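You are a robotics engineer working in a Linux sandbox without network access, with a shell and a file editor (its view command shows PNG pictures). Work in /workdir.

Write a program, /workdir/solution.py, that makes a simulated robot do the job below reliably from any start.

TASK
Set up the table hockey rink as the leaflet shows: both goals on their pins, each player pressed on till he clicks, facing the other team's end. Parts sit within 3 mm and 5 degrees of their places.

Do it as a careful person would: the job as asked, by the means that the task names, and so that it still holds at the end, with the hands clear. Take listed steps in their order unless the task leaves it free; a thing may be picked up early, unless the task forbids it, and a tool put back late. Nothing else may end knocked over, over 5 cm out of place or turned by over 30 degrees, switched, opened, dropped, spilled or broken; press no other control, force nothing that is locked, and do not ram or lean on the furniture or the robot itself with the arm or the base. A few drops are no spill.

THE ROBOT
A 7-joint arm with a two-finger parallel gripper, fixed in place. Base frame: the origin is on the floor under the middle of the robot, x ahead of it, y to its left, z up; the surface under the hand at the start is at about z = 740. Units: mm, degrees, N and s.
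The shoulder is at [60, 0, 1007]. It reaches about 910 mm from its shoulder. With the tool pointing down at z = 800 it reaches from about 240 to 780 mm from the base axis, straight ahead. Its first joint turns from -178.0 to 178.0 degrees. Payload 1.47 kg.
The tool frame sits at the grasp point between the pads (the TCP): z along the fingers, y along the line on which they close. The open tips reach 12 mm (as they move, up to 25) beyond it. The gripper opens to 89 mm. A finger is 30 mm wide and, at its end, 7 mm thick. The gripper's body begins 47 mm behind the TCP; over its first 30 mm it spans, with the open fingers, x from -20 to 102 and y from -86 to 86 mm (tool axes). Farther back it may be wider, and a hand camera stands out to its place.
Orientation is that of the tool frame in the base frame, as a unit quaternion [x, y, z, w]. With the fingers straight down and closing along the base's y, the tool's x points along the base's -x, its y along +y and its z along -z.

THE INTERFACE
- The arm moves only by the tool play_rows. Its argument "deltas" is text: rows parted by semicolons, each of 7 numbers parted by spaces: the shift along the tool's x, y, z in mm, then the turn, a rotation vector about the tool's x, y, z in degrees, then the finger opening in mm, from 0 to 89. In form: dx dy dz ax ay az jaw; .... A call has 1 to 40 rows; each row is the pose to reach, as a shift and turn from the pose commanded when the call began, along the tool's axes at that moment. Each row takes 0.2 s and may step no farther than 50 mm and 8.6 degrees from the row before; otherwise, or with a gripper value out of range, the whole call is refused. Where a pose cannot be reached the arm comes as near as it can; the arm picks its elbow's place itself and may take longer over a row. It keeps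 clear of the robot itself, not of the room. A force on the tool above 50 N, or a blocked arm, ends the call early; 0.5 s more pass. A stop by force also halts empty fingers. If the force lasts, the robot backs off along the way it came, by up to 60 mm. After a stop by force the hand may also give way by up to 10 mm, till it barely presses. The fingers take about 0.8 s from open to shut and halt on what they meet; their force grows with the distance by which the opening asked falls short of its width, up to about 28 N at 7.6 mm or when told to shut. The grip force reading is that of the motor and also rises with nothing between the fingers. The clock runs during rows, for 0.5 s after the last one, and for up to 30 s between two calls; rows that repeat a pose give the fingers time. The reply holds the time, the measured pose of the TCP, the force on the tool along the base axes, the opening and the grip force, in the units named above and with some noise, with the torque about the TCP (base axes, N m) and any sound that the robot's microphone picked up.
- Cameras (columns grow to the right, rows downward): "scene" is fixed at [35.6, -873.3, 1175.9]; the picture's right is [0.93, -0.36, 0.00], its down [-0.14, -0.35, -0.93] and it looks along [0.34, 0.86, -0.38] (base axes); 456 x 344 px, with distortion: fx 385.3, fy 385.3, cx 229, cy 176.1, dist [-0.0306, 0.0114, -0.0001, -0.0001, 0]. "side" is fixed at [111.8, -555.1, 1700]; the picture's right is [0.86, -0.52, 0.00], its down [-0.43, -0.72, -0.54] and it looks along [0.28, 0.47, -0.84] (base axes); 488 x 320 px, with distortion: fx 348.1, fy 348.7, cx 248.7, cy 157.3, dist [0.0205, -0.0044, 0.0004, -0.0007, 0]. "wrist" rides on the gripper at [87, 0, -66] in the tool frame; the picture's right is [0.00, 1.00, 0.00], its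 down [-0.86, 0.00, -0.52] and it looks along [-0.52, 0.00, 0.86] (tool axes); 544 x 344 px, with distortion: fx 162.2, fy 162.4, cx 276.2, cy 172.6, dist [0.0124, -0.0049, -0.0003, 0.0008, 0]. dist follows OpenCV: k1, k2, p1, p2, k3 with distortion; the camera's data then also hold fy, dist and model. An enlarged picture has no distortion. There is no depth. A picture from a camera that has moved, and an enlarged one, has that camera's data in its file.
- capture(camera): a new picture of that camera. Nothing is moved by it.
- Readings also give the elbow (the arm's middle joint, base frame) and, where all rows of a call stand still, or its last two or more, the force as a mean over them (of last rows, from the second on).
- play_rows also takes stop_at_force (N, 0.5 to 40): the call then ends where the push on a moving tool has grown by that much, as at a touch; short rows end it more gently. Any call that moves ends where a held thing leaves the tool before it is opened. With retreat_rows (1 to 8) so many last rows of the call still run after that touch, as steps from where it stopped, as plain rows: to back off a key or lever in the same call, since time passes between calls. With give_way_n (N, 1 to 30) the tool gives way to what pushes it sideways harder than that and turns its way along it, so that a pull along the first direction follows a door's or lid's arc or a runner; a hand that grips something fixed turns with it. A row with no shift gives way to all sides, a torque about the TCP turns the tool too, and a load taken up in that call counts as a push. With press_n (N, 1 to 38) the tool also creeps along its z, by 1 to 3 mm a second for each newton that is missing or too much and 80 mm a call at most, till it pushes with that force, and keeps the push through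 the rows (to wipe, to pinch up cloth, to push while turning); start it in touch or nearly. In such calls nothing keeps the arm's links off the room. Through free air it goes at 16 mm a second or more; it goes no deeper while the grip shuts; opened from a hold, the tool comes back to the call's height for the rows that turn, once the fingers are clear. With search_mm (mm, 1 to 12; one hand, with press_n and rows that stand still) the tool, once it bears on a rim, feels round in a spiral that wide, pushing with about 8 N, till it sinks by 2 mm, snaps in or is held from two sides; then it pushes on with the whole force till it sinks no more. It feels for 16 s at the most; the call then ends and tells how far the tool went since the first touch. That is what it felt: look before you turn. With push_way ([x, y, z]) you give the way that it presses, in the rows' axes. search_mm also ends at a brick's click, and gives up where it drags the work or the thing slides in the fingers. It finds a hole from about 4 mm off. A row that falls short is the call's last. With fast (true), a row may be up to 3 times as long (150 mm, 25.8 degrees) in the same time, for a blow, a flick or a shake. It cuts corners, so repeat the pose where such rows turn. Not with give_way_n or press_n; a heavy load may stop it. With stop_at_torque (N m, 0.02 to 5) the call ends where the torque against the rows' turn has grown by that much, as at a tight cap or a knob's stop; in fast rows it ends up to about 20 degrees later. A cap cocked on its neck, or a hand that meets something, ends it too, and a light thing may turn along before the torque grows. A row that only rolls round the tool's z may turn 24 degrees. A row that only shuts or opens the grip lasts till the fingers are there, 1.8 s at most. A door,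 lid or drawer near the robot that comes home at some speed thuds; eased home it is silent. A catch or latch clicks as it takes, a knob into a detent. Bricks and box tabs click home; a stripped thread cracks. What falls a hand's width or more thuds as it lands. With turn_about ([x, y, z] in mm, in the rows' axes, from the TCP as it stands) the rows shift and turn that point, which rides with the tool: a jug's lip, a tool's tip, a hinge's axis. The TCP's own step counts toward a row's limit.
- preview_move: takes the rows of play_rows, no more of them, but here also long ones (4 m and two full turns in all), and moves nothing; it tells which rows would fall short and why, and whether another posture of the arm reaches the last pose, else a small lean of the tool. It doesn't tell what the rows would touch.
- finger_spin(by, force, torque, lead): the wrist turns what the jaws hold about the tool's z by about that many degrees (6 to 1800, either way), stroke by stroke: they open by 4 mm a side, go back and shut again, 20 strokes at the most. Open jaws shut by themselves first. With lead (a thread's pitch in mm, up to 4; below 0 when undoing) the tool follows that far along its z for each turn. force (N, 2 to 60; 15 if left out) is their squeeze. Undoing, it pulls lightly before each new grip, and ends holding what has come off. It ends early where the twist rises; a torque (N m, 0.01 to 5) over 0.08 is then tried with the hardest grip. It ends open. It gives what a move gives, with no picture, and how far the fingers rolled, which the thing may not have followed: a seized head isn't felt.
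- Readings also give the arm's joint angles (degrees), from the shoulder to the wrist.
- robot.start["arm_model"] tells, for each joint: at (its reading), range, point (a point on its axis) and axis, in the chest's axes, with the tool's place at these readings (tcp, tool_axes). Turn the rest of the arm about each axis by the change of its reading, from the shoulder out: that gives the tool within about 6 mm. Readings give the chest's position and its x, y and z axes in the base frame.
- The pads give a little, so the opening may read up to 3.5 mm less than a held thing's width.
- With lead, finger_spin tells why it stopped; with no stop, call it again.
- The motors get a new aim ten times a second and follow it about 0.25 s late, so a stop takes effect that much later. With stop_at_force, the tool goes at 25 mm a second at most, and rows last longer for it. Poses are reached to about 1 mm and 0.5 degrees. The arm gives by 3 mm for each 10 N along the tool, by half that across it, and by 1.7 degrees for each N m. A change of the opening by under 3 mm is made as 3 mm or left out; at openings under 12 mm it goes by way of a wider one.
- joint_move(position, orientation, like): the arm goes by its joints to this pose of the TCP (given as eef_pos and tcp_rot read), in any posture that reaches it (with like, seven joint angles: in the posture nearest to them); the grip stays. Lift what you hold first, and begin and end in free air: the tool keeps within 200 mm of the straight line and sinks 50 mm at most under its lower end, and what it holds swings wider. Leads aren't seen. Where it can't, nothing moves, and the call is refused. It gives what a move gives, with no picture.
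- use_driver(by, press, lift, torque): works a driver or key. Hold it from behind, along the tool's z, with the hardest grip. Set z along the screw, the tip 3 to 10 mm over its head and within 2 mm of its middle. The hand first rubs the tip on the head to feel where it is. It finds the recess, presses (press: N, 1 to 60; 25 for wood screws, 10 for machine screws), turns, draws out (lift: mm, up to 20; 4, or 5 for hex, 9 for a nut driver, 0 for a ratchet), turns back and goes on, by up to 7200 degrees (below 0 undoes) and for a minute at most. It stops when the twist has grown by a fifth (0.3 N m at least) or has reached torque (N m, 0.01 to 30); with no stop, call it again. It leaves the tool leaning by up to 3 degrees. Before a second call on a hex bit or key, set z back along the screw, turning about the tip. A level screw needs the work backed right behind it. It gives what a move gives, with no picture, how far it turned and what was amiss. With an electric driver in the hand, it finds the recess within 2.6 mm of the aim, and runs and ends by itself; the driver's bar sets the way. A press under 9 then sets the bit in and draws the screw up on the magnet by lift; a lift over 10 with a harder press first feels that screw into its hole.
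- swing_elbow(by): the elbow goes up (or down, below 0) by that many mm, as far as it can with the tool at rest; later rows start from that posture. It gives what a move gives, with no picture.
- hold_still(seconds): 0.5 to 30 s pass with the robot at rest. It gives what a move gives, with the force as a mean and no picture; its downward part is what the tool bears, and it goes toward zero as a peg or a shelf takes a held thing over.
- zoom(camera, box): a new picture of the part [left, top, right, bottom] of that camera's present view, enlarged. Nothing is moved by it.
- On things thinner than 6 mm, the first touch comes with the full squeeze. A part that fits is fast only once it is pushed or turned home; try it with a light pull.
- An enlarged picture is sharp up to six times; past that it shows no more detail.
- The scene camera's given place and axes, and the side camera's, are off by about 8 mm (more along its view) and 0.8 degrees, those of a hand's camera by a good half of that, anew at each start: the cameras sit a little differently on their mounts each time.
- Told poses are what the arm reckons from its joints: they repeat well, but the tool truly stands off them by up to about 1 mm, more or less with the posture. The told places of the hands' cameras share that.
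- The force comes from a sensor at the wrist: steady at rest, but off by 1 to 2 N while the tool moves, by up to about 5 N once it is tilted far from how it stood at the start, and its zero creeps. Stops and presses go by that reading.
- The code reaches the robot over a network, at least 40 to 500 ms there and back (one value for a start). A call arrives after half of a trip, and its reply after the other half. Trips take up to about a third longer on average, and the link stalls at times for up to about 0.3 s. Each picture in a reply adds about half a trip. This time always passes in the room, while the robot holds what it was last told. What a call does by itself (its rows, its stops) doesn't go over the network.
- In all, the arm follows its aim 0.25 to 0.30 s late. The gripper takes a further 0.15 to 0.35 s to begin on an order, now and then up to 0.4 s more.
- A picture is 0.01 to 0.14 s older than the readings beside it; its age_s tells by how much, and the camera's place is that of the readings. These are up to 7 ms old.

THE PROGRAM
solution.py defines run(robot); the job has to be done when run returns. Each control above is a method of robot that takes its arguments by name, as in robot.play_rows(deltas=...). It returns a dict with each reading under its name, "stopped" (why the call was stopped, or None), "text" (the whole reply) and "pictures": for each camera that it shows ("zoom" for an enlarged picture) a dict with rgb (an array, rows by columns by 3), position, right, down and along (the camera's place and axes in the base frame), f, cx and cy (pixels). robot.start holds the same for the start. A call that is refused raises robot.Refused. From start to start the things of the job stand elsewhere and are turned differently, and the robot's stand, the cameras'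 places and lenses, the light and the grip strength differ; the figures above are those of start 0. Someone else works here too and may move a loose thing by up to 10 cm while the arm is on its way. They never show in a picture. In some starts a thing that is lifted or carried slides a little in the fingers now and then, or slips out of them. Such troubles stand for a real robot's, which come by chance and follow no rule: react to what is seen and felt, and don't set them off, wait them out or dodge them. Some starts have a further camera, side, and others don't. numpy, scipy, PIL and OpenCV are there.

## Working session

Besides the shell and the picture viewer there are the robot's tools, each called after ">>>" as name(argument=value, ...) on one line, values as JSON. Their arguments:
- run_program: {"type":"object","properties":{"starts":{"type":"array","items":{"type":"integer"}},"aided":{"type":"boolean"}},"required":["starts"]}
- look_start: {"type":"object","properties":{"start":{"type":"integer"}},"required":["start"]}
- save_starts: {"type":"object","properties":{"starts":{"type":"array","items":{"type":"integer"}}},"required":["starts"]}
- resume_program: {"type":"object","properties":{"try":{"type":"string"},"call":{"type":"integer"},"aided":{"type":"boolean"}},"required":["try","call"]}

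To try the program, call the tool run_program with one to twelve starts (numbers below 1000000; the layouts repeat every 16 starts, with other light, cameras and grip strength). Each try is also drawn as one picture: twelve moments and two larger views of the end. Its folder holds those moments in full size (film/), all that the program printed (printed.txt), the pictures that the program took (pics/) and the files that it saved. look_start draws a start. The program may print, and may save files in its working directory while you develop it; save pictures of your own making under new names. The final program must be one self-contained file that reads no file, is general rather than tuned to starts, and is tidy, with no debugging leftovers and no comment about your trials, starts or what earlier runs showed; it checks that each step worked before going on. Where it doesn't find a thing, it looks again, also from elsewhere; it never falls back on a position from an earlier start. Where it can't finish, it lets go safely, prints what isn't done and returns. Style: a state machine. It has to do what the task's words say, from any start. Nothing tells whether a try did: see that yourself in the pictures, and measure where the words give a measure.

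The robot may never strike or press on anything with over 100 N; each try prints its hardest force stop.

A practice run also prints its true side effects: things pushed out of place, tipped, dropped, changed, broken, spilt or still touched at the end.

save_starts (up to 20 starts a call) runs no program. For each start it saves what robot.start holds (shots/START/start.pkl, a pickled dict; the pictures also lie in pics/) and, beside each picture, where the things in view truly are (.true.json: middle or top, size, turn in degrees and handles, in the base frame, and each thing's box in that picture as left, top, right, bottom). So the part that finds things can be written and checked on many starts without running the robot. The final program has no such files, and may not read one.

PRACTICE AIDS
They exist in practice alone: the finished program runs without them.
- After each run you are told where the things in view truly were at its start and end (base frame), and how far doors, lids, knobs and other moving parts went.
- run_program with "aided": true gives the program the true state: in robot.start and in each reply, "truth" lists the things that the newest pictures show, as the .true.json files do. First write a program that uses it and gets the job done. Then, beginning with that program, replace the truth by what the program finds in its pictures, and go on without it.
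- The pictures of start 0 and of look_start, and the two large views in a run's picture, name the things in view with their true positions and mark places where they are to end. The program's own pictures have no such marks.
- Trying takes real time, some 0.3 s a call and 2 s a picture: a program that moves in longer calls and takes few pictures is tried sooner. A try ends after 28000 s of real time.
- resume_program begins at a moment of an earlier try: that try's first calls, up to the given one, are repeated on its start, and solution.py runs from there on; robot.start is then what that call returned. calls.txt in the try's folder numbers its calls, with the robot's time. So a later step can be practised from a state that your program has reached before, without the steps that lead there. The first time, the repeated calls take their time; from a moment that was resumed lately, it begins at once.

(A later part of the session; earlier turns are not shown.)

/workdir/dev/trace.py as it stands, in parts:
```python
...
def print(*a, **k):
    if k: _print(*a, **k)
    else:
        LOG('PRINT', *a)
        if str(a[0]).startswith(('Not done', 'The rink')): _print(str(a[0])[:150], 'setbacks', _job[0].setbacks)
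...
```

>>> run_program(starts=[56,57,58,59,60,61,62,63,64,65,66,67])

```text
start 56: the program ran to its end; ended at 1345 s after 700 calls; force stops 0; side effects: none; picture: runs/024_start56/film.png
truly, at the start (base frame, mm): table hockey rink middle [449.0, 295.0, 767.0], turned -42.0 degrees; hockey goal middle [336.0, 682.0, 762.0], turned 105.0 degrees; hockey goal middle [852.0, 105.0, 762.0], turned 130.0 degrees; red hockey goalie middle [704.0, 286.0, 752.0], turned -2.0 degrees; red hockey skater middle [178.0, 285.0, 754.0], turned -64.0 degrees; red hockey skater middle [192.0, 656.0, 754.0], turned -85.0 degrees; red hockey skater middle [655.0, -33.0, 754.0], turned 154.0 degrees; blue hockey goalie middle [73.0, 483.0, 752.0], turned 42.0 degrees; blue hockey skater middle [786.0, 13.0, 751.0], turned -160.0 degrees; blue hockey skater middle [588.0, -82.0, 751.0], turned 64.0 degrees; blue hockey skater middle [81.0, 585.0, 751.0], turned 96.0 degrees
truly, at the end (base frame, mm): table hockey rink middle [448.0, 295.0, 767.0], turned -42.0 degrees; hockey goal middle [304.0, 427.0, 796.0], turned -42.0 degrees; hockey goal middle [593.0, 163.0, 796.0], turned 138.0 degrees; red hockey goalie middle [334.0, 399.0, 806.0], turned -44.0 degrees; red hockey skater middle [425.0, 385.0, 806.0], turned -42.0 degrees; red hockey skater middle [583.0, 306.0, 806.0], turned -42.0 degrees; red hockey skater middle [418.0, 303.0, 806.0], turned -42.0 degrees; blue hockey goalie middle [562.0, 191.0, 806.0], turned -41.0 degrees; blue hockey skater middle [479.0, 287.0, 806.0], turned -41.0 degrees; blue hockey skater middle [314.0, 285.0, 806.0], turned -42.0 degrees; blue hockey skater middle [472.0, 206.0, 806.0], turned -42.0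 degrees; leaflet middle [728.0, 498.0, 873.0], turned -42.0 degrees
goal at (180, -0) on the rink: set
goal at (-180, 0) on the rink: set
red goalie at (-158, 0) on the rink: set
blue goalie at (158, -0) on the rink: set
red skater at (-85, 50) on the rink: set
red skater at (-35, -15) on the rink: set
red skater at (85, 98) on the rink: set
blue skater at (-85, -98) on the rink: set
blue skater at (35, 15) on the rink: set
blue skater at (85, -50) on the rink: set
The rink is set up.

start 57: the program ran to its end; ended at 1239 s after 640 calls; force stops 0; side effects: none; picture: runs/024_start57/film.png
truly, at the start (base frame, mm): table hockey rink middle [579.0, 162.0, 767.0], turned 89.0 degrees; hockey goal middle [726.0, 534.0, 762.0], turned -107.0 degrees; hockey goal middle [704.0, -195.0, 762.0], turned 22.0 degrees; red hockey goalie middle [364.0, -68.0, 752.0], turned 87.0 degrees; red hockey skater middle [383.0, 272.0, 754.0], turned 18.0 degrees; red hockey skater middle [374.0, 347.0, 754.0], turned -79.0 degrees; red hockey skater middle [495.0, -200.0, 754.0], turned 122.0 degrees; blue hockey goalie middle [548.0, 577.0, 752.0], turned -8.0 degrees; blue hockey skater middle [417.0, -220.0, 751.0], turned -132.0 degrees; blue hockey skater middle [354.0, 46.0, 751.0], turned 149.0 degrees; blue hockey skater middle [379.0, 462.0, 751.0], turned 104.0 degrees
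truly, at the end (base frame, mm): table hockey rink middle [579.0, 162.0, 767.0], turned 89.0 degrees; hockey goal middle [583.0, 357.0, 796.0], turned -91.0 degrees; hockey goal middle [575.0, -34.0, 796.0], turned 89.0 degrees; red hockey goalie middle [576.0, 8.0, 806.0], turned 89.0 degrees; red hockey skater middle [593.0, 134.0, 806.0], turned 89.0 degrees; red hockey skater middle [527.0, 85.0, 806.0], turned 89.0 degrees; red hockey skater middle [483.0, 256.0, 806.0], turned 89.0 degrees; blue hockey goalie middle [582.0, 316.0, 806.0], turned 87.0 degrees; blue hockey skater middle [675.0, 68.0, 806.0], turned 88.0 degrees; blue hockey skater middle [565.0, 190.0, 806.0], turned 88.0 degrees; blue hockey skater middle [630.0, 239.0, 806.0], turned 88.0 degrees; leaflet middle [857.0, 179.0, 873.0], turned -92.0 degrees
goal at (-180, 0) on the rink: set
goal at (180, -0) on the rink: set
red goalie at (-158, 0) on the rink: set
blue goalie at (158, -0) on the rink: set
red skater at (-35, -15) on the rink: set
red skater at (-85, 50) on the rink: set
red skater at (85, 98) on the rink: set
blue skater at (35, 15) on the rink: set
blue skater at (85, -50) on the rink: set
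blue skater at (-85, -98) on the rink: set
The rink is set up.

start 58: the program ran to its end; ended at 1107 s after 616 calls; force stops 0; side effects: none; picture: runs/024_start58/film.png
truly, at the start (base frame, mm): table hockey rink middle [438.0, 315.0, 767.0], turned -43.0 degrees; hockey goal middle [169.0, 704.0, 762.0], turned 132.0 degrees; hockey goal middle [814.0, 252.0, 762.0], turned 102.0 degrees; red hockey goalie middle [663.0, 9.0, 752.0], turned 75.0 degrees; red hockey skater middle [153.0, 532.0, 754.0], turned 40.0 degrees; red hockey skater middle [373.0, 773.0, 754.0], turned -26.0 degrees; red hockey skater middle [576.0, -49.0, 754.0], turned 44.0 degrees; blue hockey goalie middle [55.0, 543.0, 752.0], turned -110.0 degrees; blue hockey skater middle [757.0, 133.0, 751.0], turned 142.0 degrees; blue hockey skater middle [411.0, 55.0, 751.0], turned 66.0 degrees; blue hockey skater middle [231.0, 606.0, 751.0], turned 128.0 degrees
truly, at the end (base frame, mm): table hockey rink middle [438.0, 315.0, 767.0], turned -43.0 degrees; hockey goal middle [582.0, 182.0, 796.0], turned 137.0 degrees; hockey goal middle [294.0, 447.0, 796.0], turned -43.0 degrees; red hockey goalie middle [325.0, 419.0, 806.0], turned -44.0 degrees; red hockey skater middle [408.0, 323.0, 806.0], turned -42.0 degrees; red hockey skater middle [415.0, 404.0, 806.0], turned -42.0 degrees; red hockey skater middle [572.0, 324.0, 806.0], turned -42.0 degrees; blue hockey goalie middle [552.0, 210.0, 806.0], turned -42.0 degrees; blue hockey skater middle [461.0, 225.0, 806.0], turned -41.0 degrees; blue hockey skater middle [304.0, 305.0, 806.0], turned -42.0 degrees; blue hockey skater middle [469.0, 307.0, 806.0], turned -42.0 degrees; leaflet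 middle [641.0, 566.0, 873.0], turned -43.0 degrees
goal at (-180, 0) on the rink: set
goal at (180, -0) on the rink: set
red goalie at (-158, 0) on the rink: set
blue goalie at (158, -0) on the rink: set
red skater at (-35, -15) on the rink: set
set_down: the arm fell short
red skater at (85, 98) on the rink: set
red skater at (-85, 50) on the rink: set
blue skater at (-85, -98) on the rink: set
blue skater at (85, -50) on the rink: set
blue skater at (35, 15) on the rink: set
The rink is set up.

start 59: the program ran to its end; ended at 1254 s after 642 calls; force stops 0; side effects: none; picture: runs/024_start59/film.png
truly, at the start (base frame, mm): table hockey rink middle [508.0, -73.0, 767.0], turned -90.0 degrees; hockey goal middle [776.0, 236.0, 762.0], turned 152.0 degrees; hockey goal middle [595.0, -441.0, 762.0], turned 19.0 degrees; red hockey goalie middle [373.0, -520.0, 752.0], turned 118.0 degrees; red hockey skater middle [665.0, 306.0, 754.0], turned 167.0 degrees; red hockey skater middle [337.0, 295.0, 754.0], turned -90.0 degrees; red hockey skater middle [298.0, -256.0, 754.0], turned -102.0 degrees; blue hockey goalie middle [299.0, 218.0, 752.0], turned 62.0 degrees; blue hockey skater middle [473.0, -445.0, 751.0], turned 75.0 degrees; blue hockey skater middle [317.0, -359.0, 751.0], turned -16.0 degrees; blue hockey skater middle [570.0, 425.0, 751.0], turned 130.0 degrees
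truly, at the end (base frame, mm): table hockey rink middle [509.0, -73.0, 767.0], turned -90.0 degrees; hockey goal middle [508.0, 123.0, 796.0], turned -90.0 degrees; hockey goal middle [509.0, -268.0, 796.0], turned 90.0 degrees; red hockey goalie middle [508.0, 82.0, 806.0], turned -91.0 degrees; red hockey skater middle [494.0, -45.0, 806.0], turned -89.0 degrees; red hockey skater middle [607.0, -165.0, 806.0], turned -89.0 degrees; red hockey skater middle [559.0, 5.0, 806.0], turned -90.0 degrees; blue hockey goalie middle [509.0, -227.0, 806.0], turned -90.0 degrees; blue hockey skater middle [523.0, -100.0, 806.0], turned -90.0 degrees; blue hockey skater middle [410.0, 19.0, 806.0], turned -91.0 degrees; blue hockey skater middle [458.0, -151.0, 806.0], turned -89.0 degrees; leaflet middle [798.0, -46.0, 873.0], turned -84.0 degrees
goal at (180, -0) on the rink: set
goal at (-180, 0) on the rink: set
blue goalie at (158, -0) on the rink: set
red goalie at (-158, 0) on the rink: set
red skater at (-85, 50) on the rink: set
set_down: the part has turned in the fingers
red skater at (-35, -15) on the rink: set
red skater at (85, 98) on the rink: set
blue skater at (-85, -98) on the rink: set
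blue skater at (35, 15) on the rink: set
blue skater at (85, -50) on the rink: set
The rink is set up.

start 60: the program ran to its end; ended at 1113 s after 608 calls; force stops 0; side effects: none; picture: runs/024_start60/film.png
truly, at the start (base frame, mm): table hockey rink middle [470.0, 22.0, 767.0], turned -91.0 degrees; hockey goal middle [455.0, 468.0, 762.0], turned 46.0 degrees; hockey goal middle [422.0, -381.0, 762.0], turned -21.0 degrees; red hockey goalie middle [500.0, -378.0, 752.0], turned 78.0 degrees; red hockey skater middle [452.0, 358.0, 754.0], turned 92.0 degrees; red hockey skater middle [361.0, 372.0, 754.0], turned 117.0 degrees; red hockey skater middle [314.0, -395.0, 754.0], turned 155.0 degrees; blue hockey goalie middle [275.0, 361.0, 752.0], turned -71.0 degrees; blue hockey skater middle [258.0, -190.0, 751.0], turned 66.0 degrees; blue hockey skater middle [249.0, -387.0, 751.0], turned 68.0 degrees; blue hockey skater middle [275.0, 536.0, 751.0], turned 78.0 degrees
truly, at the end (base frame, mm): table hockey rink middle [470.0, 22.0, 767.0], turned -91.0 degrees; hockey goal middle [473.0, 218.0, 796.0], turned -91.0 degrees; hockey goal middle [467.0, -173.0, 796.0], turned 89.0 degrees; red hockey goalie middle [473.0, 176.0, 806.0], turned -93.0 degrees; red hockey skater middle [567.0, -71.0, 806.0], turned -91.0 degrees; red hockey skater middle [522.0, 99.0, 806.0], turned -91.0 degrees; red hockey skater middle [456.0, 50.0, 806.0], turned -91.0 degrees; blue hockey goalie middle [468.0, -132.0, 806.0], turned -89.0 degrees; blue hockey skater middle [373.0, 116.0, 806.0], turned -90.0 degrees; blue hockey skater middle [484.0, -6.0, 806.0], turned -89.0 degrees; blue hockey skater middle [419.0, -55.0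, 806.0], turned -91.0 degrees; leaflet middle [756.0, 106.0, 873.0], turned -96.0 degrees
goal at (180, -0) on the rink: set
goal at (-180, 0) on the rink: set
blue goalie at (158, -0) on the rink: set
set_down: the part has slipped out
red goalie at (-158, 0) on the rink: set
set_down: the part has slipped out
red skater at (-85, 50) on the rink: set
red skater at (85, 98) on the rink: set
red skater at (-35, -15) on the rink: set
blue skater at (-85, -98) on the rink: set
blue skater at (35, 15) on the rink: set
blue skater at (85, -50) on the rink: set
The rink is set up.

start 61: the program ran to its end; ended at 1128 s after 596 calls; force stops 0; side effects: none; picture: runs/024_start61/film.png
truly, at the start (base frame, mm): table hockey rink middle [530.0, 25.0, 767.0], turned -90.0 degrees; hockey goal middle [467.0, 397.0, 762.0], turned -54.0 degrees; hockey goal middle [555.0, -341.0, 762.0], turned -124.0 degrees; red hockey goalie middle [346.0, -208.0, 752.0], turned 151.0 degrees; red hockey skater middle [351.0, 479.0, 754.0], turned 96.0 degrees; red hockey skater middle [322.0, 343.0, 754.0], turned -1.0 degrees; red hockey skater middle [379.0, -427.0, 751.0], turned 167.0 degrees; blue hockey goalie middle [565.0, 504.0, 752.0], turned 58.0 degrees; blue hockey skater middle [458.0, -317.0, 751.0], turned -120.0 degrees; blue hockey skater middle [456.0, -387.0, 751.0], turned -86.0 degrees; blue hockey skater middle [809.0, 224.0, 751.0], turned -91.0 degrees
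truly, at the end (base frame, mm): table hockey rink middle [530.0, 25.0, 767.0], turned -90.0 degrees; hockey goal middle [530.0, 220.0, 796.0], turned -90.0 degrees; hockey goal middle [530.0, -170.0, 796.0], turned 90.0 degrees; red hockey goalie middle [530.0, 179.0, 806.0], turned -91.0 degrees; red hockey skater middle [580.0, 103.0, 806.0], turned -90.0 degrees; red hockey skater middle [628.0, -67.0, 806.0], turned -90.0 degrees; red hockey skater middle [515.0, 53.0, 806.0], turned -90.0 degrees; blue hockey goalie middle [530.0, -129.0, 806.0], turned -90.0 degrees; blue hockey skater middle [432.0, 117.0, 806.0], turned -90.0 degrees; blue hockey skater middle [545.0, -3.0, 806.0], turned -90.0 degrees; blue hockey skater middle [480.0, -53.0, 806.0], turned -89.0 degrees; leaflet middle [872.0, -77.0, 873.0], turned -96.0 degrees
goal at (-180, 0) on the rink: set
goal at (180, -0) on the rink: set
red goalie at (-158, 0) on the rink: set
blue goalie at (158, -0) on the rink: set
red skater at (85, 98) on the rink: set
red skater at (-85, 50) on the rink: set
red skater at (-35, -15) on the rink: set
blue skater at (-85, -98) on the rink: set
blue skater at (35, 15) on the rink: set
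blue skater at (85, -50) on the rink: set
The rink is set up.

start 62: the program ran to its end; ended at 1153 s after 657 calls; force stops 0; side effects: none; picture: runs/024_start62/film.png
truly, at the start (base frame, mm): table hockey rink middle [459.0, 408.0, 767.0], turned -42.0 degrees; hockey goal middle [87.0, 652.0, 762.0], turned 6.0 degrees; hockey goal middle [785.0, 227.0, 762.0], turned -175.0 degrees; red hockey goalie middle [342.0, 226.0, 752.0], turned 14.0 degrees; red hockey skater middle [277.0, 301.0, 754.0], turned -79.0 degrees; red hockey skater middle [183.0, 694.0, 754.0], turned 55.0 degrees; red hockey skater middle [693.0, 135.0, 754.0], turned -57.0 degrees; blue hockey goalie middle [-5.0, 633.0, 752.0], turned -153.0 degrees; blue hockey skater middle [419.0, 140.0, 751.0], turned 101.0 degrees; blue hockey skater middle [615.0, 47.0, 751.0], turned -31.0 degrees; blue hockey skater middle [80.0, 499.0, 751.0], turned 19.0 degrees
truly, at the end (base frame, mm): table hockey rink middle [459.0, 408.0, 767.0], turned -42.0 degrees; hockey goal middle [605.0, 278.0, 796.0], turned 138.0 degrees; hockey goal middle [313.0, 538.0, 796.0], turned -42.0 degrees; red hockey goalie middle [344.0, 510.0, 806.0], turned -43.0 degrees; red hockey skater middle [434.0, 497.0, 806.0], turned -41.0 degrees; red hockey skater middle [593.0, 420.0, 806.0], turned -41.0 degrees; red hockey skater middle [429.0, 415.0, 806.0], turned -41.0 degrees; blue hockey goalie middle [574.0, 305.0, 806.0], turned -40.0 degrees; blue hockey skater middle [325.0, 396.0, 806.0], turned -41.0 degrees; blue hockey skater middle [484.0, 318.0, 806.0], turned -40.0 degrees; blue hockey skater middle [490.0, 400.0, 806.0], turned -40.0 degrees; leaflet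 middle [602.0, 680.0, 873.0], turned -39.0 degrees
goal at (-180, 0) on the rink: set
goal at (180, -0) on the rink: set
red goalie at (-158, 0) on the rink: set
blue goalie at (158, -0) on the rink: set
red skater at (-85, 50) on the rink: set
red skater at (-35, -15) on the rink: set
red skater at (85, 98) on the rink: set
blue skater at (-85, -98) on the rink: set
blue skater at (85, -50) on the rink: set
blue skater at (35, 15) on the rink: set
The rink is set up.

start 63: the program ran to its end; ended at 1000 s after 551 calls; force stops 0; side effects: none; picture: runs/024_start63/film.png
truly, at the start (base frame, mm): table hockey rink middle [491.0, -20.0, 767.0], turned -90.0 degrees; hockey goal middle [348.0, 334.0, 762.0], turned -43.0 degrees; hockey goal middle [295.0, -361.0, 762.0], turned -162.0 degrees; red hockey goalie middle [339.0, -470.0, 752.0], turned 154.0 degrees; red hockey skater middle [454.0, 321.0, 754.0], turned -81.0 degrees; red hockey skater middle [586.0, 453.0, 754.0], turned -17.0 degrees; red hockey skater middle [593.0, -379.0, 754.0], turned 22.0 degrees; blue hockey goalie middle [549.0, 321.0, 752.0], turned 172.0 degrees; blue hockey skater middle [312.0, -41.0, 751.0], turned 162.0 degrees; blue hockey skater middle [408.0, -359.0, 751.0], turned -105.0 degrees; blue hockey skater middle [314.0, 476.0, 751.0], turned 74.0 degrees; leaflet middle [771.0, 61.0, 873.0], turned -83.0 degrees
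truly, at the end (base frame, mm): table hockey rink middle [491.0, -20.0, 767.0], turned -90.0 degrees; hockey goal middle [492.0, 175.0, 796.0], turned -90.0 degrees; hockey goal middle [490.0, -216.0, 796.0], turned 90.0 degrees; red hockey goalie middle [492.0, 134.0, 806.0], turned -92.0 degrees; red hockey skater middle [542.0, 57.0, 806.0], turned -90.0 degrees; red hockey skater middle [477.0, 8.0, 806.0], turned -90.0 degrees; red hockey skater middle [589.0, -113.0, 806.0], turned -90.0 degrees; blue hockey goalie middle [490.0, -175.0, 806.0], turned -89.0 degrees; blue hockey skater middle [394.0, 72.0, 806.0], turned -90.0 degrees; blue hockey skater middle [506.0, -48.0, 806.0], turned -90.0 degrees; blue hockey skater middle [441.0, -98.0, 806.0], turned -89.0 degrees; leaflet middle [771.0, 61.0, 873.0], turned -83.0 degrees
goal at (-180, 0) on the rink: set
goal at (180, -0) on the rink: set
blue goalie at (158, -0) on the rink: set
red goalie at (-158, 0) on the rink: set
red skater at (85, 98) on the rink: set
red skater at (-85, 50) on the rink: set
red skater at (-35, -15) on the rink: set
blue skater at (-85, -98) on the rink: set
blue skater at (35, 15) on the rink: set
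blue skater at (85, -50) on the rink: set
The rink is set up.

start 64: the program ran to its end; ended at 985 s after 580 calls; force stops 0; side effects: none; picture: runs/024_start64/film.png
truly, at the start (base frame, mm): table hockey rink middle [453.0, 49.0, 767.0], turned -94.0 degrees; hockey goal middle [482.0, 432.0, 762.0], turned -12.0 degrees; hockey goal middle [243.0, -283.0, 762.0], turned 25.0 degrees; red hockey goalie middle [237.0, -145.0, 752.0], turned 65.0 degrees; red hockey skater middle [214.0, 176.0, 751.0], turned 79.0 degrees; red hockey skater middle [308.0, 451.0, 754.0], turned 137.0 degrees; red hockey skater middle [503.0, -413.0, 754.0], turned 160.0 degrees; blue hockey goalie middle [258.0, 115.0, 752.0], turned -124.0 degrees; blue hockey skater middle [365.0, -331.0, 751.0], turned 169.0 degrees; blue hockey skater middle [331.0, -393.0, 751.0], turned -77.0 degrees; blue hockey skater middle [340.0, 536.0, 751.0], turned 119.0 degrees; leaflet middle [769.0, 104.0, 873.0], turned -88.0 degrees
truly, at the end (base frame, mm): table hockey rink middle [453.0, 49.0, 767.0], turned -94.0 degrees; hockey goal middle [468.0, 244.0, 796.0], turned -94.0 degrees; hockey goal middle [439.0, -146.0, 796.0], turned 86.0 degrees; red hockey goalie middle [465.0, 203.0, 806.0], turned -95.0 degrees; red hockey skater middle [509.0, 123.0, 806.0], turned -94.0 degrees; red hockey skater middle [441.0, 78.0, 806.0], turned -94.0 degrees; red hockey skater middle [545.0, -50.0, 806.0], turned -94.0 degrees; blue hockey goalie middle [442.0, -105.0, 806.0], turned -94.0 degrees; blue hockey skater middle [398.0, -25.0, 806.0], turned -94.0 degrees; blue hockey skater middle [362.0, 148.0, 806.0], turned -93.0 degrees; blue hockey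 skater middle [466.0, 20.0, 806.0], turned -95.0 degrees; leaflet middle [769.0, 104.0, 873.0], turned -88.0 degrees
goal at (-180, 0) on the rink: set
goal at (180, -0) on the rink: set
blue goalie at (158, -0) on the rink: set
red goalie at (-158, 0) on the rink: set
red skater at (-85, 50) on the rink: set
red skater at (85, 98) on the rink: set
red skater at (-35, -15) on the rink: set
blue skater at (85, -50) on the rink: set
blue skater at (35, 15) on the rink: set
blue skater at (-85, -98) on the rink: set
The rink is set up.

start 65: the program ran to its end; ended at 1186 s after 624 calls; force stops 0; side effects: none; picture: runs/024_start65/film.png
truly, at the start (base frame, mm): table hockey rink middle [572.0, 12.0, 767.0], turned -93.0 degrees; hockey goal middle [702.0, 375.0, 762.0], turned 85.0 degrees; hockey goal middle [667.0, -360.0, 762.0], turned -163.0 degrees; red hockey goalie middle [604.0, -362.0, 752.0], turned 167.0 degrees; red hockey skater middle [376.0, 98.0, 754.0], turned -75.0 degrees; red hockey skater middle [377.0, 258.0, 754.0], turned -101.0 degrees; red hockey skater middle [371.0, -212.0, 754.0], turned -100.0 degrees; blue hockey goalie middle [458.0, 373.0, 752.0], turned -140.0 degrees; blue hockey skater middle [461.0, -377.0, 751.0], turned -41.0 degrees; blue hockey skater middle [360.0, -26.0, 751.0], turned 122.0 degrees; blue hockey skater middle [344.0, 447.0, 751.0], turned 31.0 degrees
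truly, at the end (base frame, mm): table hockey rink middle [572.0, 12.0, 767.0], turned -93.0 degrees; hockey goal middle [583.0, 208.0, 796.0], turned -93.0 degrees; hockey goal middle [562.0, -183.0, 796.0], turned 87.0 degrees; red hockey goalie middle [581.0, 167.0, 806.0], turned -95.0 degrees; red hockey skater middle [559.0, 41.0, 806.0], turned -93.0 degrees; red hockey skater middle [627.0, 87.0, 806.0], turned -93.0 degrees; red hockey skater middle [665.0, -85.0, 806.0], turned -93.0 degrees; blue hockey goalie middle [564.0, -142.0, 806.0], turned -91.0 degrees; blue hockey skater middle [586.0, -16.0, 806.0], turned -93.0 degrees; blue hockey skater middle [479.0, 110.0, 806.0], turned -93.0 degrees; blue hockey skater middle [518.0, -63.0, 806.0], turned -92.0 degrees; leaflet middle [882.0, -32.0, 873.0], turned -89.0 degrees
goal at (180, -0) on the rink: set
goal at (-180, 0) on the rink: set
blue goalie at (158, -0) on the rink: set
red goalie at (-158, 0) on the rink: set
red skater at (-35, -15) on the rink: set
red skater at (-85, 50) on the rink: set
red skater at (85, 98) on the rink: set
blue skater at (-85, -98) on the rink: set
blue skater at (35, 15) on the rink: set
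blue skater at (85, -50) on the rink: set
The rink is set up.

start 66: the program ran to its end; ended at 1283 s after 653 calls; force stops 0; side effects: none; picture: runs/024_start66/film.png
truly, at the start (base frame, mm): table hockey rink middle [536.0, 161.0, 767.0], turned -88.0 degrees; hockey goal middle [610.0, 663.0, 762.0], turned 7.0 degrees; hockey goal middle [726.0, -225.0, 762.0], turned 73.0 degrees; red hockey goalie middle [443.0, -188.0, 752.0], turned 53.0 degrees; red hockey skater middle [395.0, 635.0, 754.0], turned -152.0 degrees; red hockey skater middle [496.0, 637.0, 754.0], turned -44.0 degrees; red hockey skater middle [527.0, -221.0, 754.0], turned 169.0 degrees; blue hockey goalie middle [354.0, 491.0, 752.0], turned -96.0 degrees; blue hockey skater middle [340.0, 81.0, 751.0], turned -164.0 degrees; blue hockey skater middle [318.0, -29.0, 751.0], turned 122.0 degrees; blue hockey skater middle [373.0, 557.0, 751.0], turned 59.0 degrees; leaflet middle [860.0, 219.0, 873.0], turned -92.0 degrees
truly, at the end (base frame, mm): table hockey rink middle [536.0, 161.0, 767.0], turned -88.0 degrees; hockey goal middle [530.0, 357.0, 796.0], turned -88.0 degrees; hockey goal middle [542.0, -34.0, 796.0], turned 92.0 degrees; red hockey goalie middle [531.0, 316.0, 806.0], turned -89.0 degrees; red hockey skater middle [584.0, 241.0, 806.0], turned -87.0 degrees; red hockey skater middle [637.0, 72.0, 806.0], turned -88.0 degrees; red hockey skater middle [520.0, 189.0, 806.0], turned -88.0 degrees; blue hockey goalie middle [541.0, 7.0, 806.0], turned -89.0 degrees; blue hockey skater middle [488.0, 82.0, 806.0], turned -88.0 degrees; blue hockey skater middle [435.0, 250.0, 806.0], turned -88.0 degrees; blue hockey skater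 middle [552.0, 134.0, 806.0], turned -88.0 degrees; leaflet middle [860.0, 219.0, 873.0], turned -92.0 degrees
goal at (180, -0) on the rink: set
goal at (-180, 0) on the rink: set
red goalie at (-158, 0) on the rink: set
blue goalie at (158, -0) on the rink: set
red skater at (-35, -15) on the rink: set
red skater at (-85, 50) on the rink: set
red skater at (85, 98) on the rink: set
blue skater at (85, -50) on the rink: set
blue skater at (-85, -98) on the rink: set
blue skater at (35, 15) on the rink: set
The rink is set up.

start 67: the program ran to its end; ended at 1028 s after 579 calls; force stops 0; side effects: none; picture: runs/024_start67/film.png
truly, at the start (base frame, mm): table hockey rink middle [446.0, -114.0, 767.0], turned -90.0 degrees; hockey goal middle [486.0, 331.0, 762.0], turned 41.0 degrees; hockey goal middle [602.0, -501.0, 762.0], turned -166.0 degrees; red hockey goalie middle [432.0, -489.0, 752.0], turned 177.0 degrees; red hockey skater middle [587.0, 246.0, 754.0], turned -107.0 degrees; red hockey skater middle [256.0, 168.0, 754.0], turned 11.0 degrees; red hockey skater middle [228.0, -515.0, 754.0], turned -47.0 degrees; blue hockey goalie middle [242.0, 13.0, 752.0], turned -4.0 degrees; blue hockey skater middle [334.0, -513.0, 751.0], turned -103.0 degrees; blue hockey skater middle [267.0, -400.0, 751.0], turned -77.0 degrees; blue hockey skater middle [405.0, 246.0, 751.0], turned -26.0 degrees
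truly, at the end (base frame, mm): table hockey rink middle [446.0, -114.0, 767.0], turned -90.0 degrees; hockey goal middle [446.0, -309.0, 796.0], turned 90.0 degrees; hockey goal middle [446.0, 82.0, 796.0], turned -90.0 degrees; red hockey goalie middle [446.0, 41.0, 806.0], turned -91.0 degrees; red hockey skater middle [544.0, -206.0, 806.0], turned -89.0 degrees; red hockey skater middle [496.0, -36.0, 806.0], turned -90.0 degrees; red hockey skater middle [431.0, -86.0, 806.0], turned -90.0 degrees; blue hockey goalie middle [446.0, -268.0, 806.0], turned -90.0 degrees; blue hockey skater middle [348.0, -21.0, 806.0], turned -90.0 degrees; blue hockey skater middle [461.0, -141.0, 806.0], turned -90.0 degrees; blue hockey skater middle [396.0, -191.0, 806.0], turned -90.0 degrees; leaflet middle [754.0, -237.0, 873.0], turned -91.0 degrees
goal at (-180, 0) on the rink: set
take: the fingers are empty
goal at (180, -0) on the rink: set
blue goalie at (158, -0) on the rink: set
red goalie at (-158, 0) on the rink: set
red skater at (85, 98) on the rink: set
red skater at (-85, 50) on the rink: set
red skater at (-35, -15) on the rink: set
blue skater at (35, 15) on the rink: set
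blue skater at (85, -50) on the rink: set
blue skater at (-85, -98) on the rink: set
The rink is set up.
```

```bash
cd /workdir/dev; cat > score.py <<'EOF'
import numpy as np
# start: rink x y yaw | 2 goals | red goalie | 3 red skaters | blue goalie | 3 blue skaters   (x y yaw each)
D='''56 448 295 -42 304 427 -42 593 163 138 334 399 -44 425 385 -42 583 306 -42 418 303 -42 562 191 -41 479 287 -41 314 285 -42 472 206 -42
57 579 162 89 583 357 -91 575 -34 89 576 8 89 593 134 89 527 85 89 483 256 89 582 316 87 675 68 88 565 190 88 630 239 88
58 438 315 -43 582 182 137 294 447 -43 325 419 -44 408 323 -42 415 404 -42 572 324 -42 552 210 -42 461 225 -41 304 305 -42 469 307 -42
59 509 -73 -90 508 123 -90 509 -268 90 508 82 -91 494 -45 -89 607 -165 -89 559 5 -90 509 -227 -90 523 -100 -90 410 19 -91 458 -151 -89
60 470 22 -91 473 218 -91 467 -173 89 473 176 -93 567 -71 -91 522 99 -91 456 50 -91 468 -132 -89 373 116 -90 484 -6 -89 419 -55 -91
61 530 25 -90 530 220 -90 530 -170 90 530 179 -91 580 103 -90 628 -67 -90 515 53 -90 530 -129 -90 432 117 -90 545 -3 -90 480 -53 -89
62 459 408 -42 605 278 138 313 538 -42 344 510 -43 434 497 -41 593 420 -41 429 415 -41 574 305 -40 325 396 -41 484 318 -40 490 400 -40
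63 491 -20 -90 492 175 -90 490 -216 90 492 134 -92 542 57 -90 477 8 -90 589 -113 -90 490 -175 -89 394 72 -90 506 -48 -90 441 -98 -89
64 453 49 -94 468 244 -94 439 -146 86 465 203 -95 509 123 -94 441 78 -94 545 -50 -94 442 -105 -94 398 -25 -94 362 148 -93 466 20 -95
65 572 12 -93 583 208 -93 562 -183 87 581 167 -95 559 41 -93 627 87 -93 665 -85 -93 564 -142 -91 586 -16 -93 479 110 -93 518 -63 -92
66 536 161 -88 530 357 -88 542 -34 92 531 316 -89 584 241 -87 637 72 -88 520 189 -88 541 7 -89 488 82 -88 435 250 -88 552 134 -88
67 446 -114 -90 446 -309 90 446 82 -90 446 41 -91 544 -206 -89 496 -36 -90 431 -86 -90 446 -268 -90 348 -21 -90 461 -141 -90 396 -191 -90'''
sk=np.array([(85,98),(-85,50),(-35,-15)])+(7.2,0); gl=np.array([(-154.4,0)]); go=np.array([(-195.5,0),(195.5,0)])
want=[go,go,gl,sk,sk,sk,-gl,-sk,-sk,-sk]
for line in D.split('\n'):
    v=np.array(line.split(),float); r=v[1:4]; p=v[4:].reshape(10,3); res=[]
    for yaw in r[2]+np.linspace(-.5,.5,11):
        c,s=np.cos(np.radians(yaw)),np.sin(np.radians(yaw)); q=(p[:,:2]-r[:2])@np.array([[c,-s],[s,c]])
        res.append((max(np.linalg.norm(w-x,axis=1).min() for w,x in zip(want,q)),np.abs((p[:,2]-yaw+90)%180-90).max()))
    print(int(v[0]),'worst %.1f mm %.1f deg'%min(res))
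EOF
python3 score.py; cd ..; cmp solution.py runs/024_start60/solution.py && echo same file; grep -il "snap\|click" runs/024_start60/*.txt
```

```text
56 worst 1.1 mm 1.7 deg
57 worst 0.6 mm 1.9 deg
58 worst 0.8 mm 1.6 deg
59 worst 1.3 mm 1.0 deg
60 worst 0.9 mm 2.1 deg
61 worst 0.5 mm 1.0 deg
62 worst 0.9 mm 1.7 deg
63 worst 0.9 mm 1.7 deg
64 worst 1.0 mm 1.1 deg
65 worst 0.9 mm 2.2 deg
66 worst 0.8 mm 1.2 deg
67 worst 0.8 mm 1.0 deg
same file
```

View /workdir/runs/024_start60/film.png

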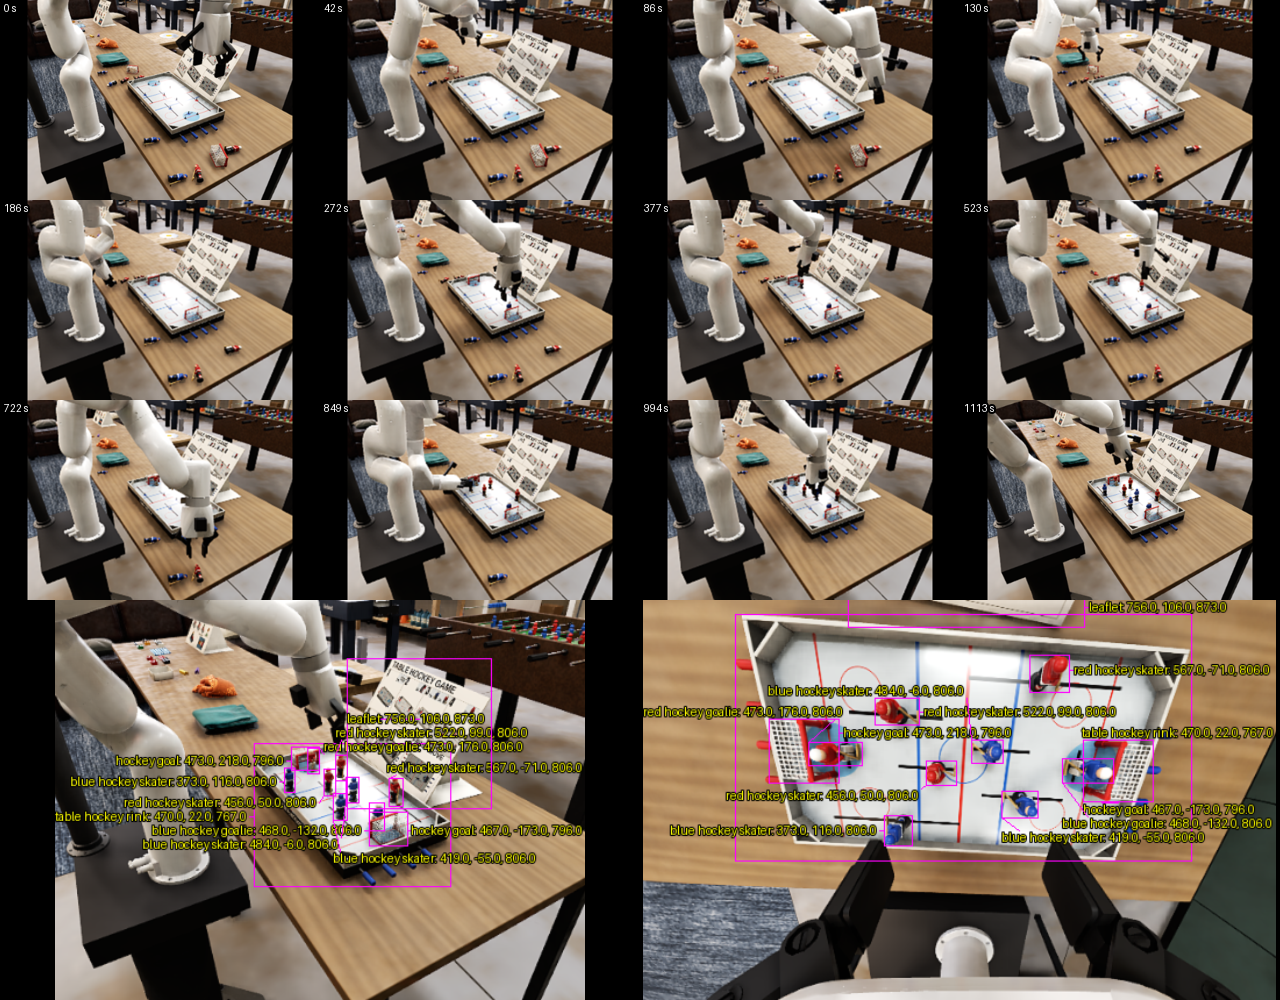

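>>> run_program(starts=[68,69,70,71])

```text
start 68: the program ran to its end; ended at 1022 s after 580 calls; force stops 0; side effects: none; picture: runs/025_start68/film.png
truly, at the start (base frame, mm): table hockey rink middle [490.0, -44.0, 767.0], turned -89.0 degrees; hockey goal middle [473.0, 294.0, 762.0], turned -79.0 degrees; hockey goal middle [655.0, -447.0, 762.0], turned 81.0 degrees; red hockey goalie middle [306.0, -228.0, 752.0], turned -96.0 degrees; red hockey skater middle [287.0, 139.0, 754.0], turned -20.0 degrees; red hockey skater middle [285.0, 310.0, 754.0], turned -70.0 degrees; red hockey skater middle [379.0, -386.0, 754.0], turned -82.0 degrees; blue hockey goalie middle [405.0, 441.0, 752.0], turned -6.0 degrees; blue hockey skater middle [303.0, -311.0, 751.0], turned 108.0 degrees; blue hockey skater middle [504.0, -437.0, 751.0], turned 39.0 degrees; blue hockey skater middle [330.0, 416.0, 751.0], turned -105.0 degrees
truly, at the end (base frame, mm): table hockey rink middle [490.0, -44.0, 767.0], turned -89.0 degrees; hockey goal middle [486.0, 151.0, 796.0], turned -89.0 degrees; hockey goal middle [495.0, -240.0, 796.0], turned 91.0 degrees; red hockey goalie middle [487.0, 110.0, 806.0], turned -90.0 degrees; red hockey skater middle [539.0, 35.0, 806.0], turned -88.0 degrees; red hockey skater middle [475.0, -17.0, 806.0], turned -88.0 degrees; red hockey skater middle [591.0, -134.0, 806.0], turned -88.0 degrees; blue hockey goalie middle [494.0, -199.0, 806.0], turned -87.0 degrees; blue hockey skater middle [442.0, -123.0, 806.0], turned -88.0 degrees; blue hockey skater middle [506.0, -72.0, 806.0], turned -88.0 degrees; blue hockey skater middle [390.0, 45.0, 806.0], turned -88.0 degrees; leaflet middle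 [805.0, -79.0, 873.0], turned -93.0 degrees
goal at (-180, 0) on the rink: set
goal at (180, -0) on the rink: set
red goalie at (-158, 0) on the rink: set
blue goalie at (158, -0) on the rink: set
red skater at (-85, 50) on the rink: set
red skater at (85, 98) on the rink: set
red skater at (-35, -15) on the rink: set
blue skater at (85, -50) on the rink: set
blue skater at (35, 15) on the rink: set
blue skater at (-85, -98) on the rink: set
The rink is set up.

start 69: the program ran to its end; ended at 1111 s after 633 calls; force stops 0; side effects: none; picture: runs/025_start69/film.png
truly, at the start (base frame, mm): table hockey rink middle [503.0, 94.0, 767.0], turned -92.0 degrees; hockey goal middle [615.0, 478.0, 762.0], turned -49.0 degrees; hockey goal middle [495.0, -296.0, 762.0], turned -89.0 degrees; red hockey goalie middle [349.0, -377.0, 752.0], turned 96.0 degrees; red hockey skater middle [384.0, 572.0, 754.0], turned 125.0 degrees; red hockey skater middle [459.0, 465.0, 754.0], turned -21.0 degrees; red hockey skater middle [608.0, -271.0, 754.0], turned 108.0 degrees; blue hockey goalie middle [317.0, 378.0, 752.0], turned 166.0 degrees; blue hockey skater middle [315.0, -282.0, 751.0], turned -25.0 degrees; blue hockey skater middle [410.0, -241.0, 751.0], turned -97.0 degrees; blue hockey skater middle [307.0, 265.0, 751.0], turned -36.0 degrees
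truly, at the end (base frame, mm): table hockey rink middle [503.0, 94.0, 767.0], turned -92.0 degrees; hockey goal middle [496.0, -102.0, 796.0], turned 88.0 degrees; hockey goal middle [510.0, 289.0, 796.0], turned -92.0 degrees; red hockey goalie middle [509.0, 248.0, 806.0], turned -93.0 degrees; red hockey skater middle [556.0, 170.0, 806.0], turned -92.0 degrees; red hockey skater middle [598.0, -2.0, 806.0], turned -93.0 degrees; red hockey skater middle [489.0, 122.0, 806.0], turned -92.0 degrees; blue hockey goalie middle [497.0, -61.0, 806.0], turned -92.0 degrees; blue hockey skater middle [450.0, 18.0, 806.0], turned -91.0 degrees; blue hockey skater middle [408.0, 189.0, 806.0], turned -91.0 degrees; blue hockey skater middle [517.0, 65.0, 806.0], turned -91.0 degrees; leaflet middle [795.0, 125.0, 873.0], turned -89.0 degrees
goal at (180, -0) on the rink: set
goal at (-180, 0) on the rink: set
blue goalie at (158, -0) on the rink: set
red goalie at (-158, 0) on the rink: set
red skater at (-35, -15) on the rink: set
red skater at (85, 98) on the rink: set
red skater at (-85, 50) on the rink: set
blue skater at (35, 15) on the rink: set
blue skater at (-85, -98) on the rink: set
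blue skater at (85, -50) on the rink: set
The rink is set up.

start 70: the program ran to its end; ended at 1206 s after 665 calls; force stops 0; side effects: none; picture: runs/025_start70/film.png
truly, at the start (base frame, mm): table hockey rink middle [392.0, 357.0, 767.0], turned -45.0 degrees; hockey goal middle [329.0, 771.0, 762.0], turned -48.0 degrees; hockey goal middle [737.0, 164.0, 762.0], turned 109.0 degrees; red hockey goalie middle [570.0, 17.0, 752.0], turned 6.0 degrees; red hockey skater middle [90.0, 586.0, 754.0], turned -165.0 degrees; red hockey skater middle [143.0, 682.0, 754.0], turned 6.0 degrees; red hockey skater middle [654.0, 104.0, 754.0], turned 66.0 degrees; blue hockey goalie middle [162.0, 332.0, 752.0], turned -128.0 degrees; blue hockey skater middle [466.0, 19.0, 751.0], turned -34.0 degrees; blue hockey skater middle [621.0, 33.0, 751.0], turned 134.0 degrees; blue hockey skater middle [-2.0, 490.0, 751.0], turned 131.0 degrees
truly, at the end (base frame, mm): table hockey rink middle [392.0, 357.0, 767.0], turned -45.0 degrees; hockey goal middle [254.0, 495.0, 796.0], turned -45.0 degrees; hockey goal middle [531.0, 219.0, 796.0], turned 135.0 degrees; red hockey goalie middle [283.0, 466.0, 806.0], turned -45.0 degrees; red hockey skater middle [373.0, 448.0, 806.0], turned -45.0 degrees; red hockey skater middle [362.0, 366.0, 806.0], turned -45.0 degrees; red hockey skater middle [527.0, 361.0, 806.0], turned -45.0 degrees; blue hockey goalie middle [501.0, 248.0, 806.0], turned -43.0 degrees; blue hockey skater middle [258.0, 353.0, 806.0], turned -45.0 degrees; blue hockey skater middle [423.0, 348.0, 806.0], turned -45.0 degrees; blue hockey skater middle [412.0, 266.0, 806.0], turned -44.0 degrees; leaflet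 middle [639.0, 595.0, 873.0], turned -47.0 degrees
goal at (180, -0) on the rink: set
goal at (-180, 0) on the rink: set
blue goalie at (158, -0) on the rink: set
red goalie at (-158, 0) on the rink: set
red skater at (85, 98) on the rink: set
red skater at (-85, 50) on the rink: set
red skater at (-35, -15) on the rink: set
blue skater at (-85, -98) on the rink: set
blue skater at (35, 15) on the rink: set
blue skater at (85, -50) on the rink: set
The rink is set up.

start 71: the program ran to its end; ended at 1317 s after 729 calls; force stops 0; side effects: none; picture: runs/025_start71/film.png
truly, at the start (base frame, mm): table hockey rink middle [397.0, 401.0, 767.0], turned -47.0 degrees; hockey goal middle [54.0, 572.0, 762.0], turned -96.0 degrees; hockey goal middle [692.0, 183.0, 762.0], turned -52.0 degrees; red hockey goalie middle [424.0, 88.0, 752.0], turned 162.0 degrees; red hockey skater middle [-23.0, 644.0, 754.0], turned 96.0 degrees; red hockey skater middle [-61.0, 561.0, 754.0], turned 134.0 degrees; red hockey skater middle [505.0, -12.0, 754.0], turned -17.0 degrees; blue hockey goalie middle [194.0, 675.0, 752.0], turned -70.0 degrees; blue hockey skater middle [606.0, -68.0, 751.0], turned -131.0 degrees; blue hockey skater middle [602.0, 42.0, 751.0], turned 157.0 degrees; blue hockey skater middle [151.0, 631.0, 751.0], turned -48.0 degrees
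truly, at the end (base frame, mm): table hockey rink middle [397.0, 401.0, 767.0], turned -47.0 degrees; hockey goal middle [263.0, 544.0, 796.0], turned -47.0 degrees; hockey goal middle [531.0, 259.0, 796.0], turned 133.0 degrees; red hockey goalie middle [291.0, 514.0, 806.0], turned -47.0 degrees; red hockey skater middle [380.0, 492.0, 806.0], turned -47.0 degrees; red hockey skater middle [531.0, 401.0, 806.0], turned -47.0 degrees; red hockey skater middle [367.0, 411.0, 806.0], turned -47.0 degrees; blue hockey goalie middle [502.0, 288.0, 806.0], turned -46.0 degrees; blue hockey skater middle [427.0, 391.0, 806.0], turned -46.0 degrees; blue hockey skater middle [262.0, 401.0, 806.0], turned -47.0 degrees; blue hockey skater middle [414.0, 310.0, 806.0], turned -46.0 degrees; leaflet middle [627.0, 615.0, 873.0], turned -42.0 degrees
goal at (180, -0) on the rink: set
goal at (-180, 0) on the rink: set
red goalie at (-158, 0) on the rink: set
blue goalie at (158, -0) on the rink: set
red skater at (-35, -15) on the rink: set
red skater at (-85, 50) on the rink: set
red skater at (85, 98) on the rink: set
blue skater at (85, -50) on the rink: set
blue skater at (-85, -98) on the rink: set
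blue skater at (35, 15) on the rink: set
The rink is set up.
```

```bash
cd /workdir && md5sum solution.py dev/final_b.py && python -m py_compile solution.py && echo ok && cat dev/score.py && ls && ls -d */*025* 2>/dev/null | head
```

```text
6095885fd1ad2bff065cd4be0b46a953  solution.py
6095885fd1ad2bff065cd4be0b46a953  dev/final_b.py
ok
import numpy as np
# start: rink x y yaw | 2 goals | red goalie | 3 red skaters | blue goalie | 3 blue skaters   (x y yaw each)
D='''56 448 295 -42 304 427 -42 593 163 138 334 399 -44 425 385 -42 583 306 -42 418 303 -42 562 191 -41 479 287 -41 314 285 -42 472 206 -42
57 579 162 89 583 357 -91 575 -34 89 576 8 89 593 134 89 527 85 89 483 256 89 582 316 87 675 68 88 565 190 88 630 239 88
58 438 315 -43 582 182 137 294 447 -43 325 419 -44 408 323 -42 415 404 -42 572 324 -42 552 210 -42 461 225 -41 304 305 -42 469 307 -42
59 509 -73 -90 508 123 -90 509 -268 90 508 82 -91 494 -45 -89 607 -165 -89 559 5 -90 509 -227 -90 523 -100 -90 410 19 -91 458 -151 -89
60 470 22 -91 473 218 -91 467 -173 89 473 176 -93 567 -71 -91 522 99 -91 456 50 -91 468 -132 -89 373 116 -90 484 -6 -89 419 -55 -91
61 530 25 -90 530 220 -90 530 -170 90 530 179 -91 580 103 -90 628 -67 -90 515 53 -90 530 -129 -90 432 117 -90 545 -3 -90 480 -53 -89
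62 459 408 -42 605 278 138 313 538 -42 344 510 -43 434 497 -41 593 420 -41 429 415 -41 574 305 -40 325 396 -41 484 318 -40 490 400 -40
63 491 -20 -90 492 175 -90 490 -216 90 492 134 -92 542 57 -90 477 8 -90 589 -113 -90 490 -175 -89 394 72 -90 506 -48 -90 441 -98 -89
64 453 49 -94 468 244 -94 439 -146 86 465 203 -95 509 123 -94 441 78 -94 545 -50 -94 442 -105 -94 398 -25 -94 362 148 -93 466 20 -95
65 572 12 -93 583 208 -93 562 -183 87 581 167 -95 559 41 -93 627 87 -93 665 -85 -93 564 -142 -91 586 -16 -93 479 110 -93 518 -63 -92
66 536 161 -88 530 357 -88 542 -34 92 531 316 -89 584 241 -87 637 72 -88 520 189 -88 541 7 -89 488 82 -88 435 250 -88 552 134 -88
67 446 -114 -90 446 -309 90 446 82 -90 446 41 -91 544 -206 -89 496 -36 -90 431 -86 -90 446 -268 -90 348 -21 -90 461 -141 -90 396 -191 -90'''
sk=np.array([(85,98),(-85,50),(-35,-15)])+(7.2,0); gl=np.array([(-154.4,0)]); go=np.array([(-195.5,0),(195.5,0)])
want=[go,go,gl,sk,sk,sk,-gl,-sk,-sk,-sk]
for line in D.split('\n'):
    v=np.array(line.split(),float); r=v[1:4]; p=v[4:].reshape(10,3); res=[]
    for yaw in r[2]+np.linspace(-.5,.5,11):
        c,s=np.cos(np.radians(yaw)),np.sin(np.radians(yaw)); q=(p[:,:2]-r[:2])@np.array([[c,-s],[s,c]])
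        res.append((max(np.linalg.norm(w-x,axis=1).min() for w,x in zip(want,q)),np.abs((p[:,2]-yaw+90)%180-90).max()))
    print(int(v[0]),'worst %.1f mm %.1f deg'%min(res))
__pycache__
dev
pics
runs
shots
solution.py
src
start0
v
runs/025_start68
runs/025_start69
runs/025_start70
runs/025_start71
```

```bash
cd /workdir && for s in 68 69 70 71; do echo "== $s"; ls runs/025_start$s; tail -n 14 runs/025_start$s/printed.txt; done
```

```text
== 68
calls.txt
film
film.png
pics
printed.txt
solution.py
goal at (-180, 0) on the rink: set
goal at (180, -0) on the rink: set
red goalie at (-158, 0) on the rink: set
blue goalie at (158, -0) on the rink: set
red skater at (-85, 50) on the rink: set
red skater at (85, 98) on the rink: set
red skater at (-35, -15) on the rink: set
blue skater at (85, -50) on the rink: set
blue skater at (35, 15) on the rink: set
blue skater at (-85, -98) on the rink: set
The rink is set up.
== 69
calls.txt
film
film.png
pics
printed.txt
solution.py
goal at (180, -0) on the rink: set
goal at (-180, 0) on the rink: set
blue goalie at (158, -0) on the rink: set
red goalie at (-158, 0) on the rink: set
red skater at (-35, -15) on the rink: set
red skater at (85, 98) on the rink: set
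red skater at (-85, 50) on the rink: set
blue skater at (35, 15) on the rink: set
blue skater at (-85, -98) on the rink: set
blue skater at (85, -50) on the rink: set
The rink is set up.
== 70
calls.txt
film
film.png
pics
printed.txt
solution.py
goal at (180, -0) on the rink: set
goal at (-180, 0) on the rink: set
blue goalie at (158, -0) on the rink: set
red goalie at (-158, 0) on the rink: set
red skater at (85, 98) on the rink: set
red skater at (-85, 50) on the rink: set
red skater at (-35, -15) on the rink: set
blue skater at (-85, -98) on the rink: set
blue skater at (35, 15) on the rink: set
blue skater at (85, -50) on the rink: set
The rink is set up.
== 71
calls.txt
film
film.png
pics
printed.txt
solution.py
goal at (180, -0) on the rink: set
goal at (-180, 0) on the rink: set
red goalie at (-158, 0) on the rink: set
blue goalie at (158, -0) on the rink: set
red skater at (-35, -15) on the rink: set
red skater at (-85, 50) on the rink: set
red skater at (85, 98) on the rink: set
blue skater at (85, -50) on the rink: set
blue skater at (-85, -98) on the rink: set
blue skater at (35, 15) on the rink: set
The rink is set up.
```

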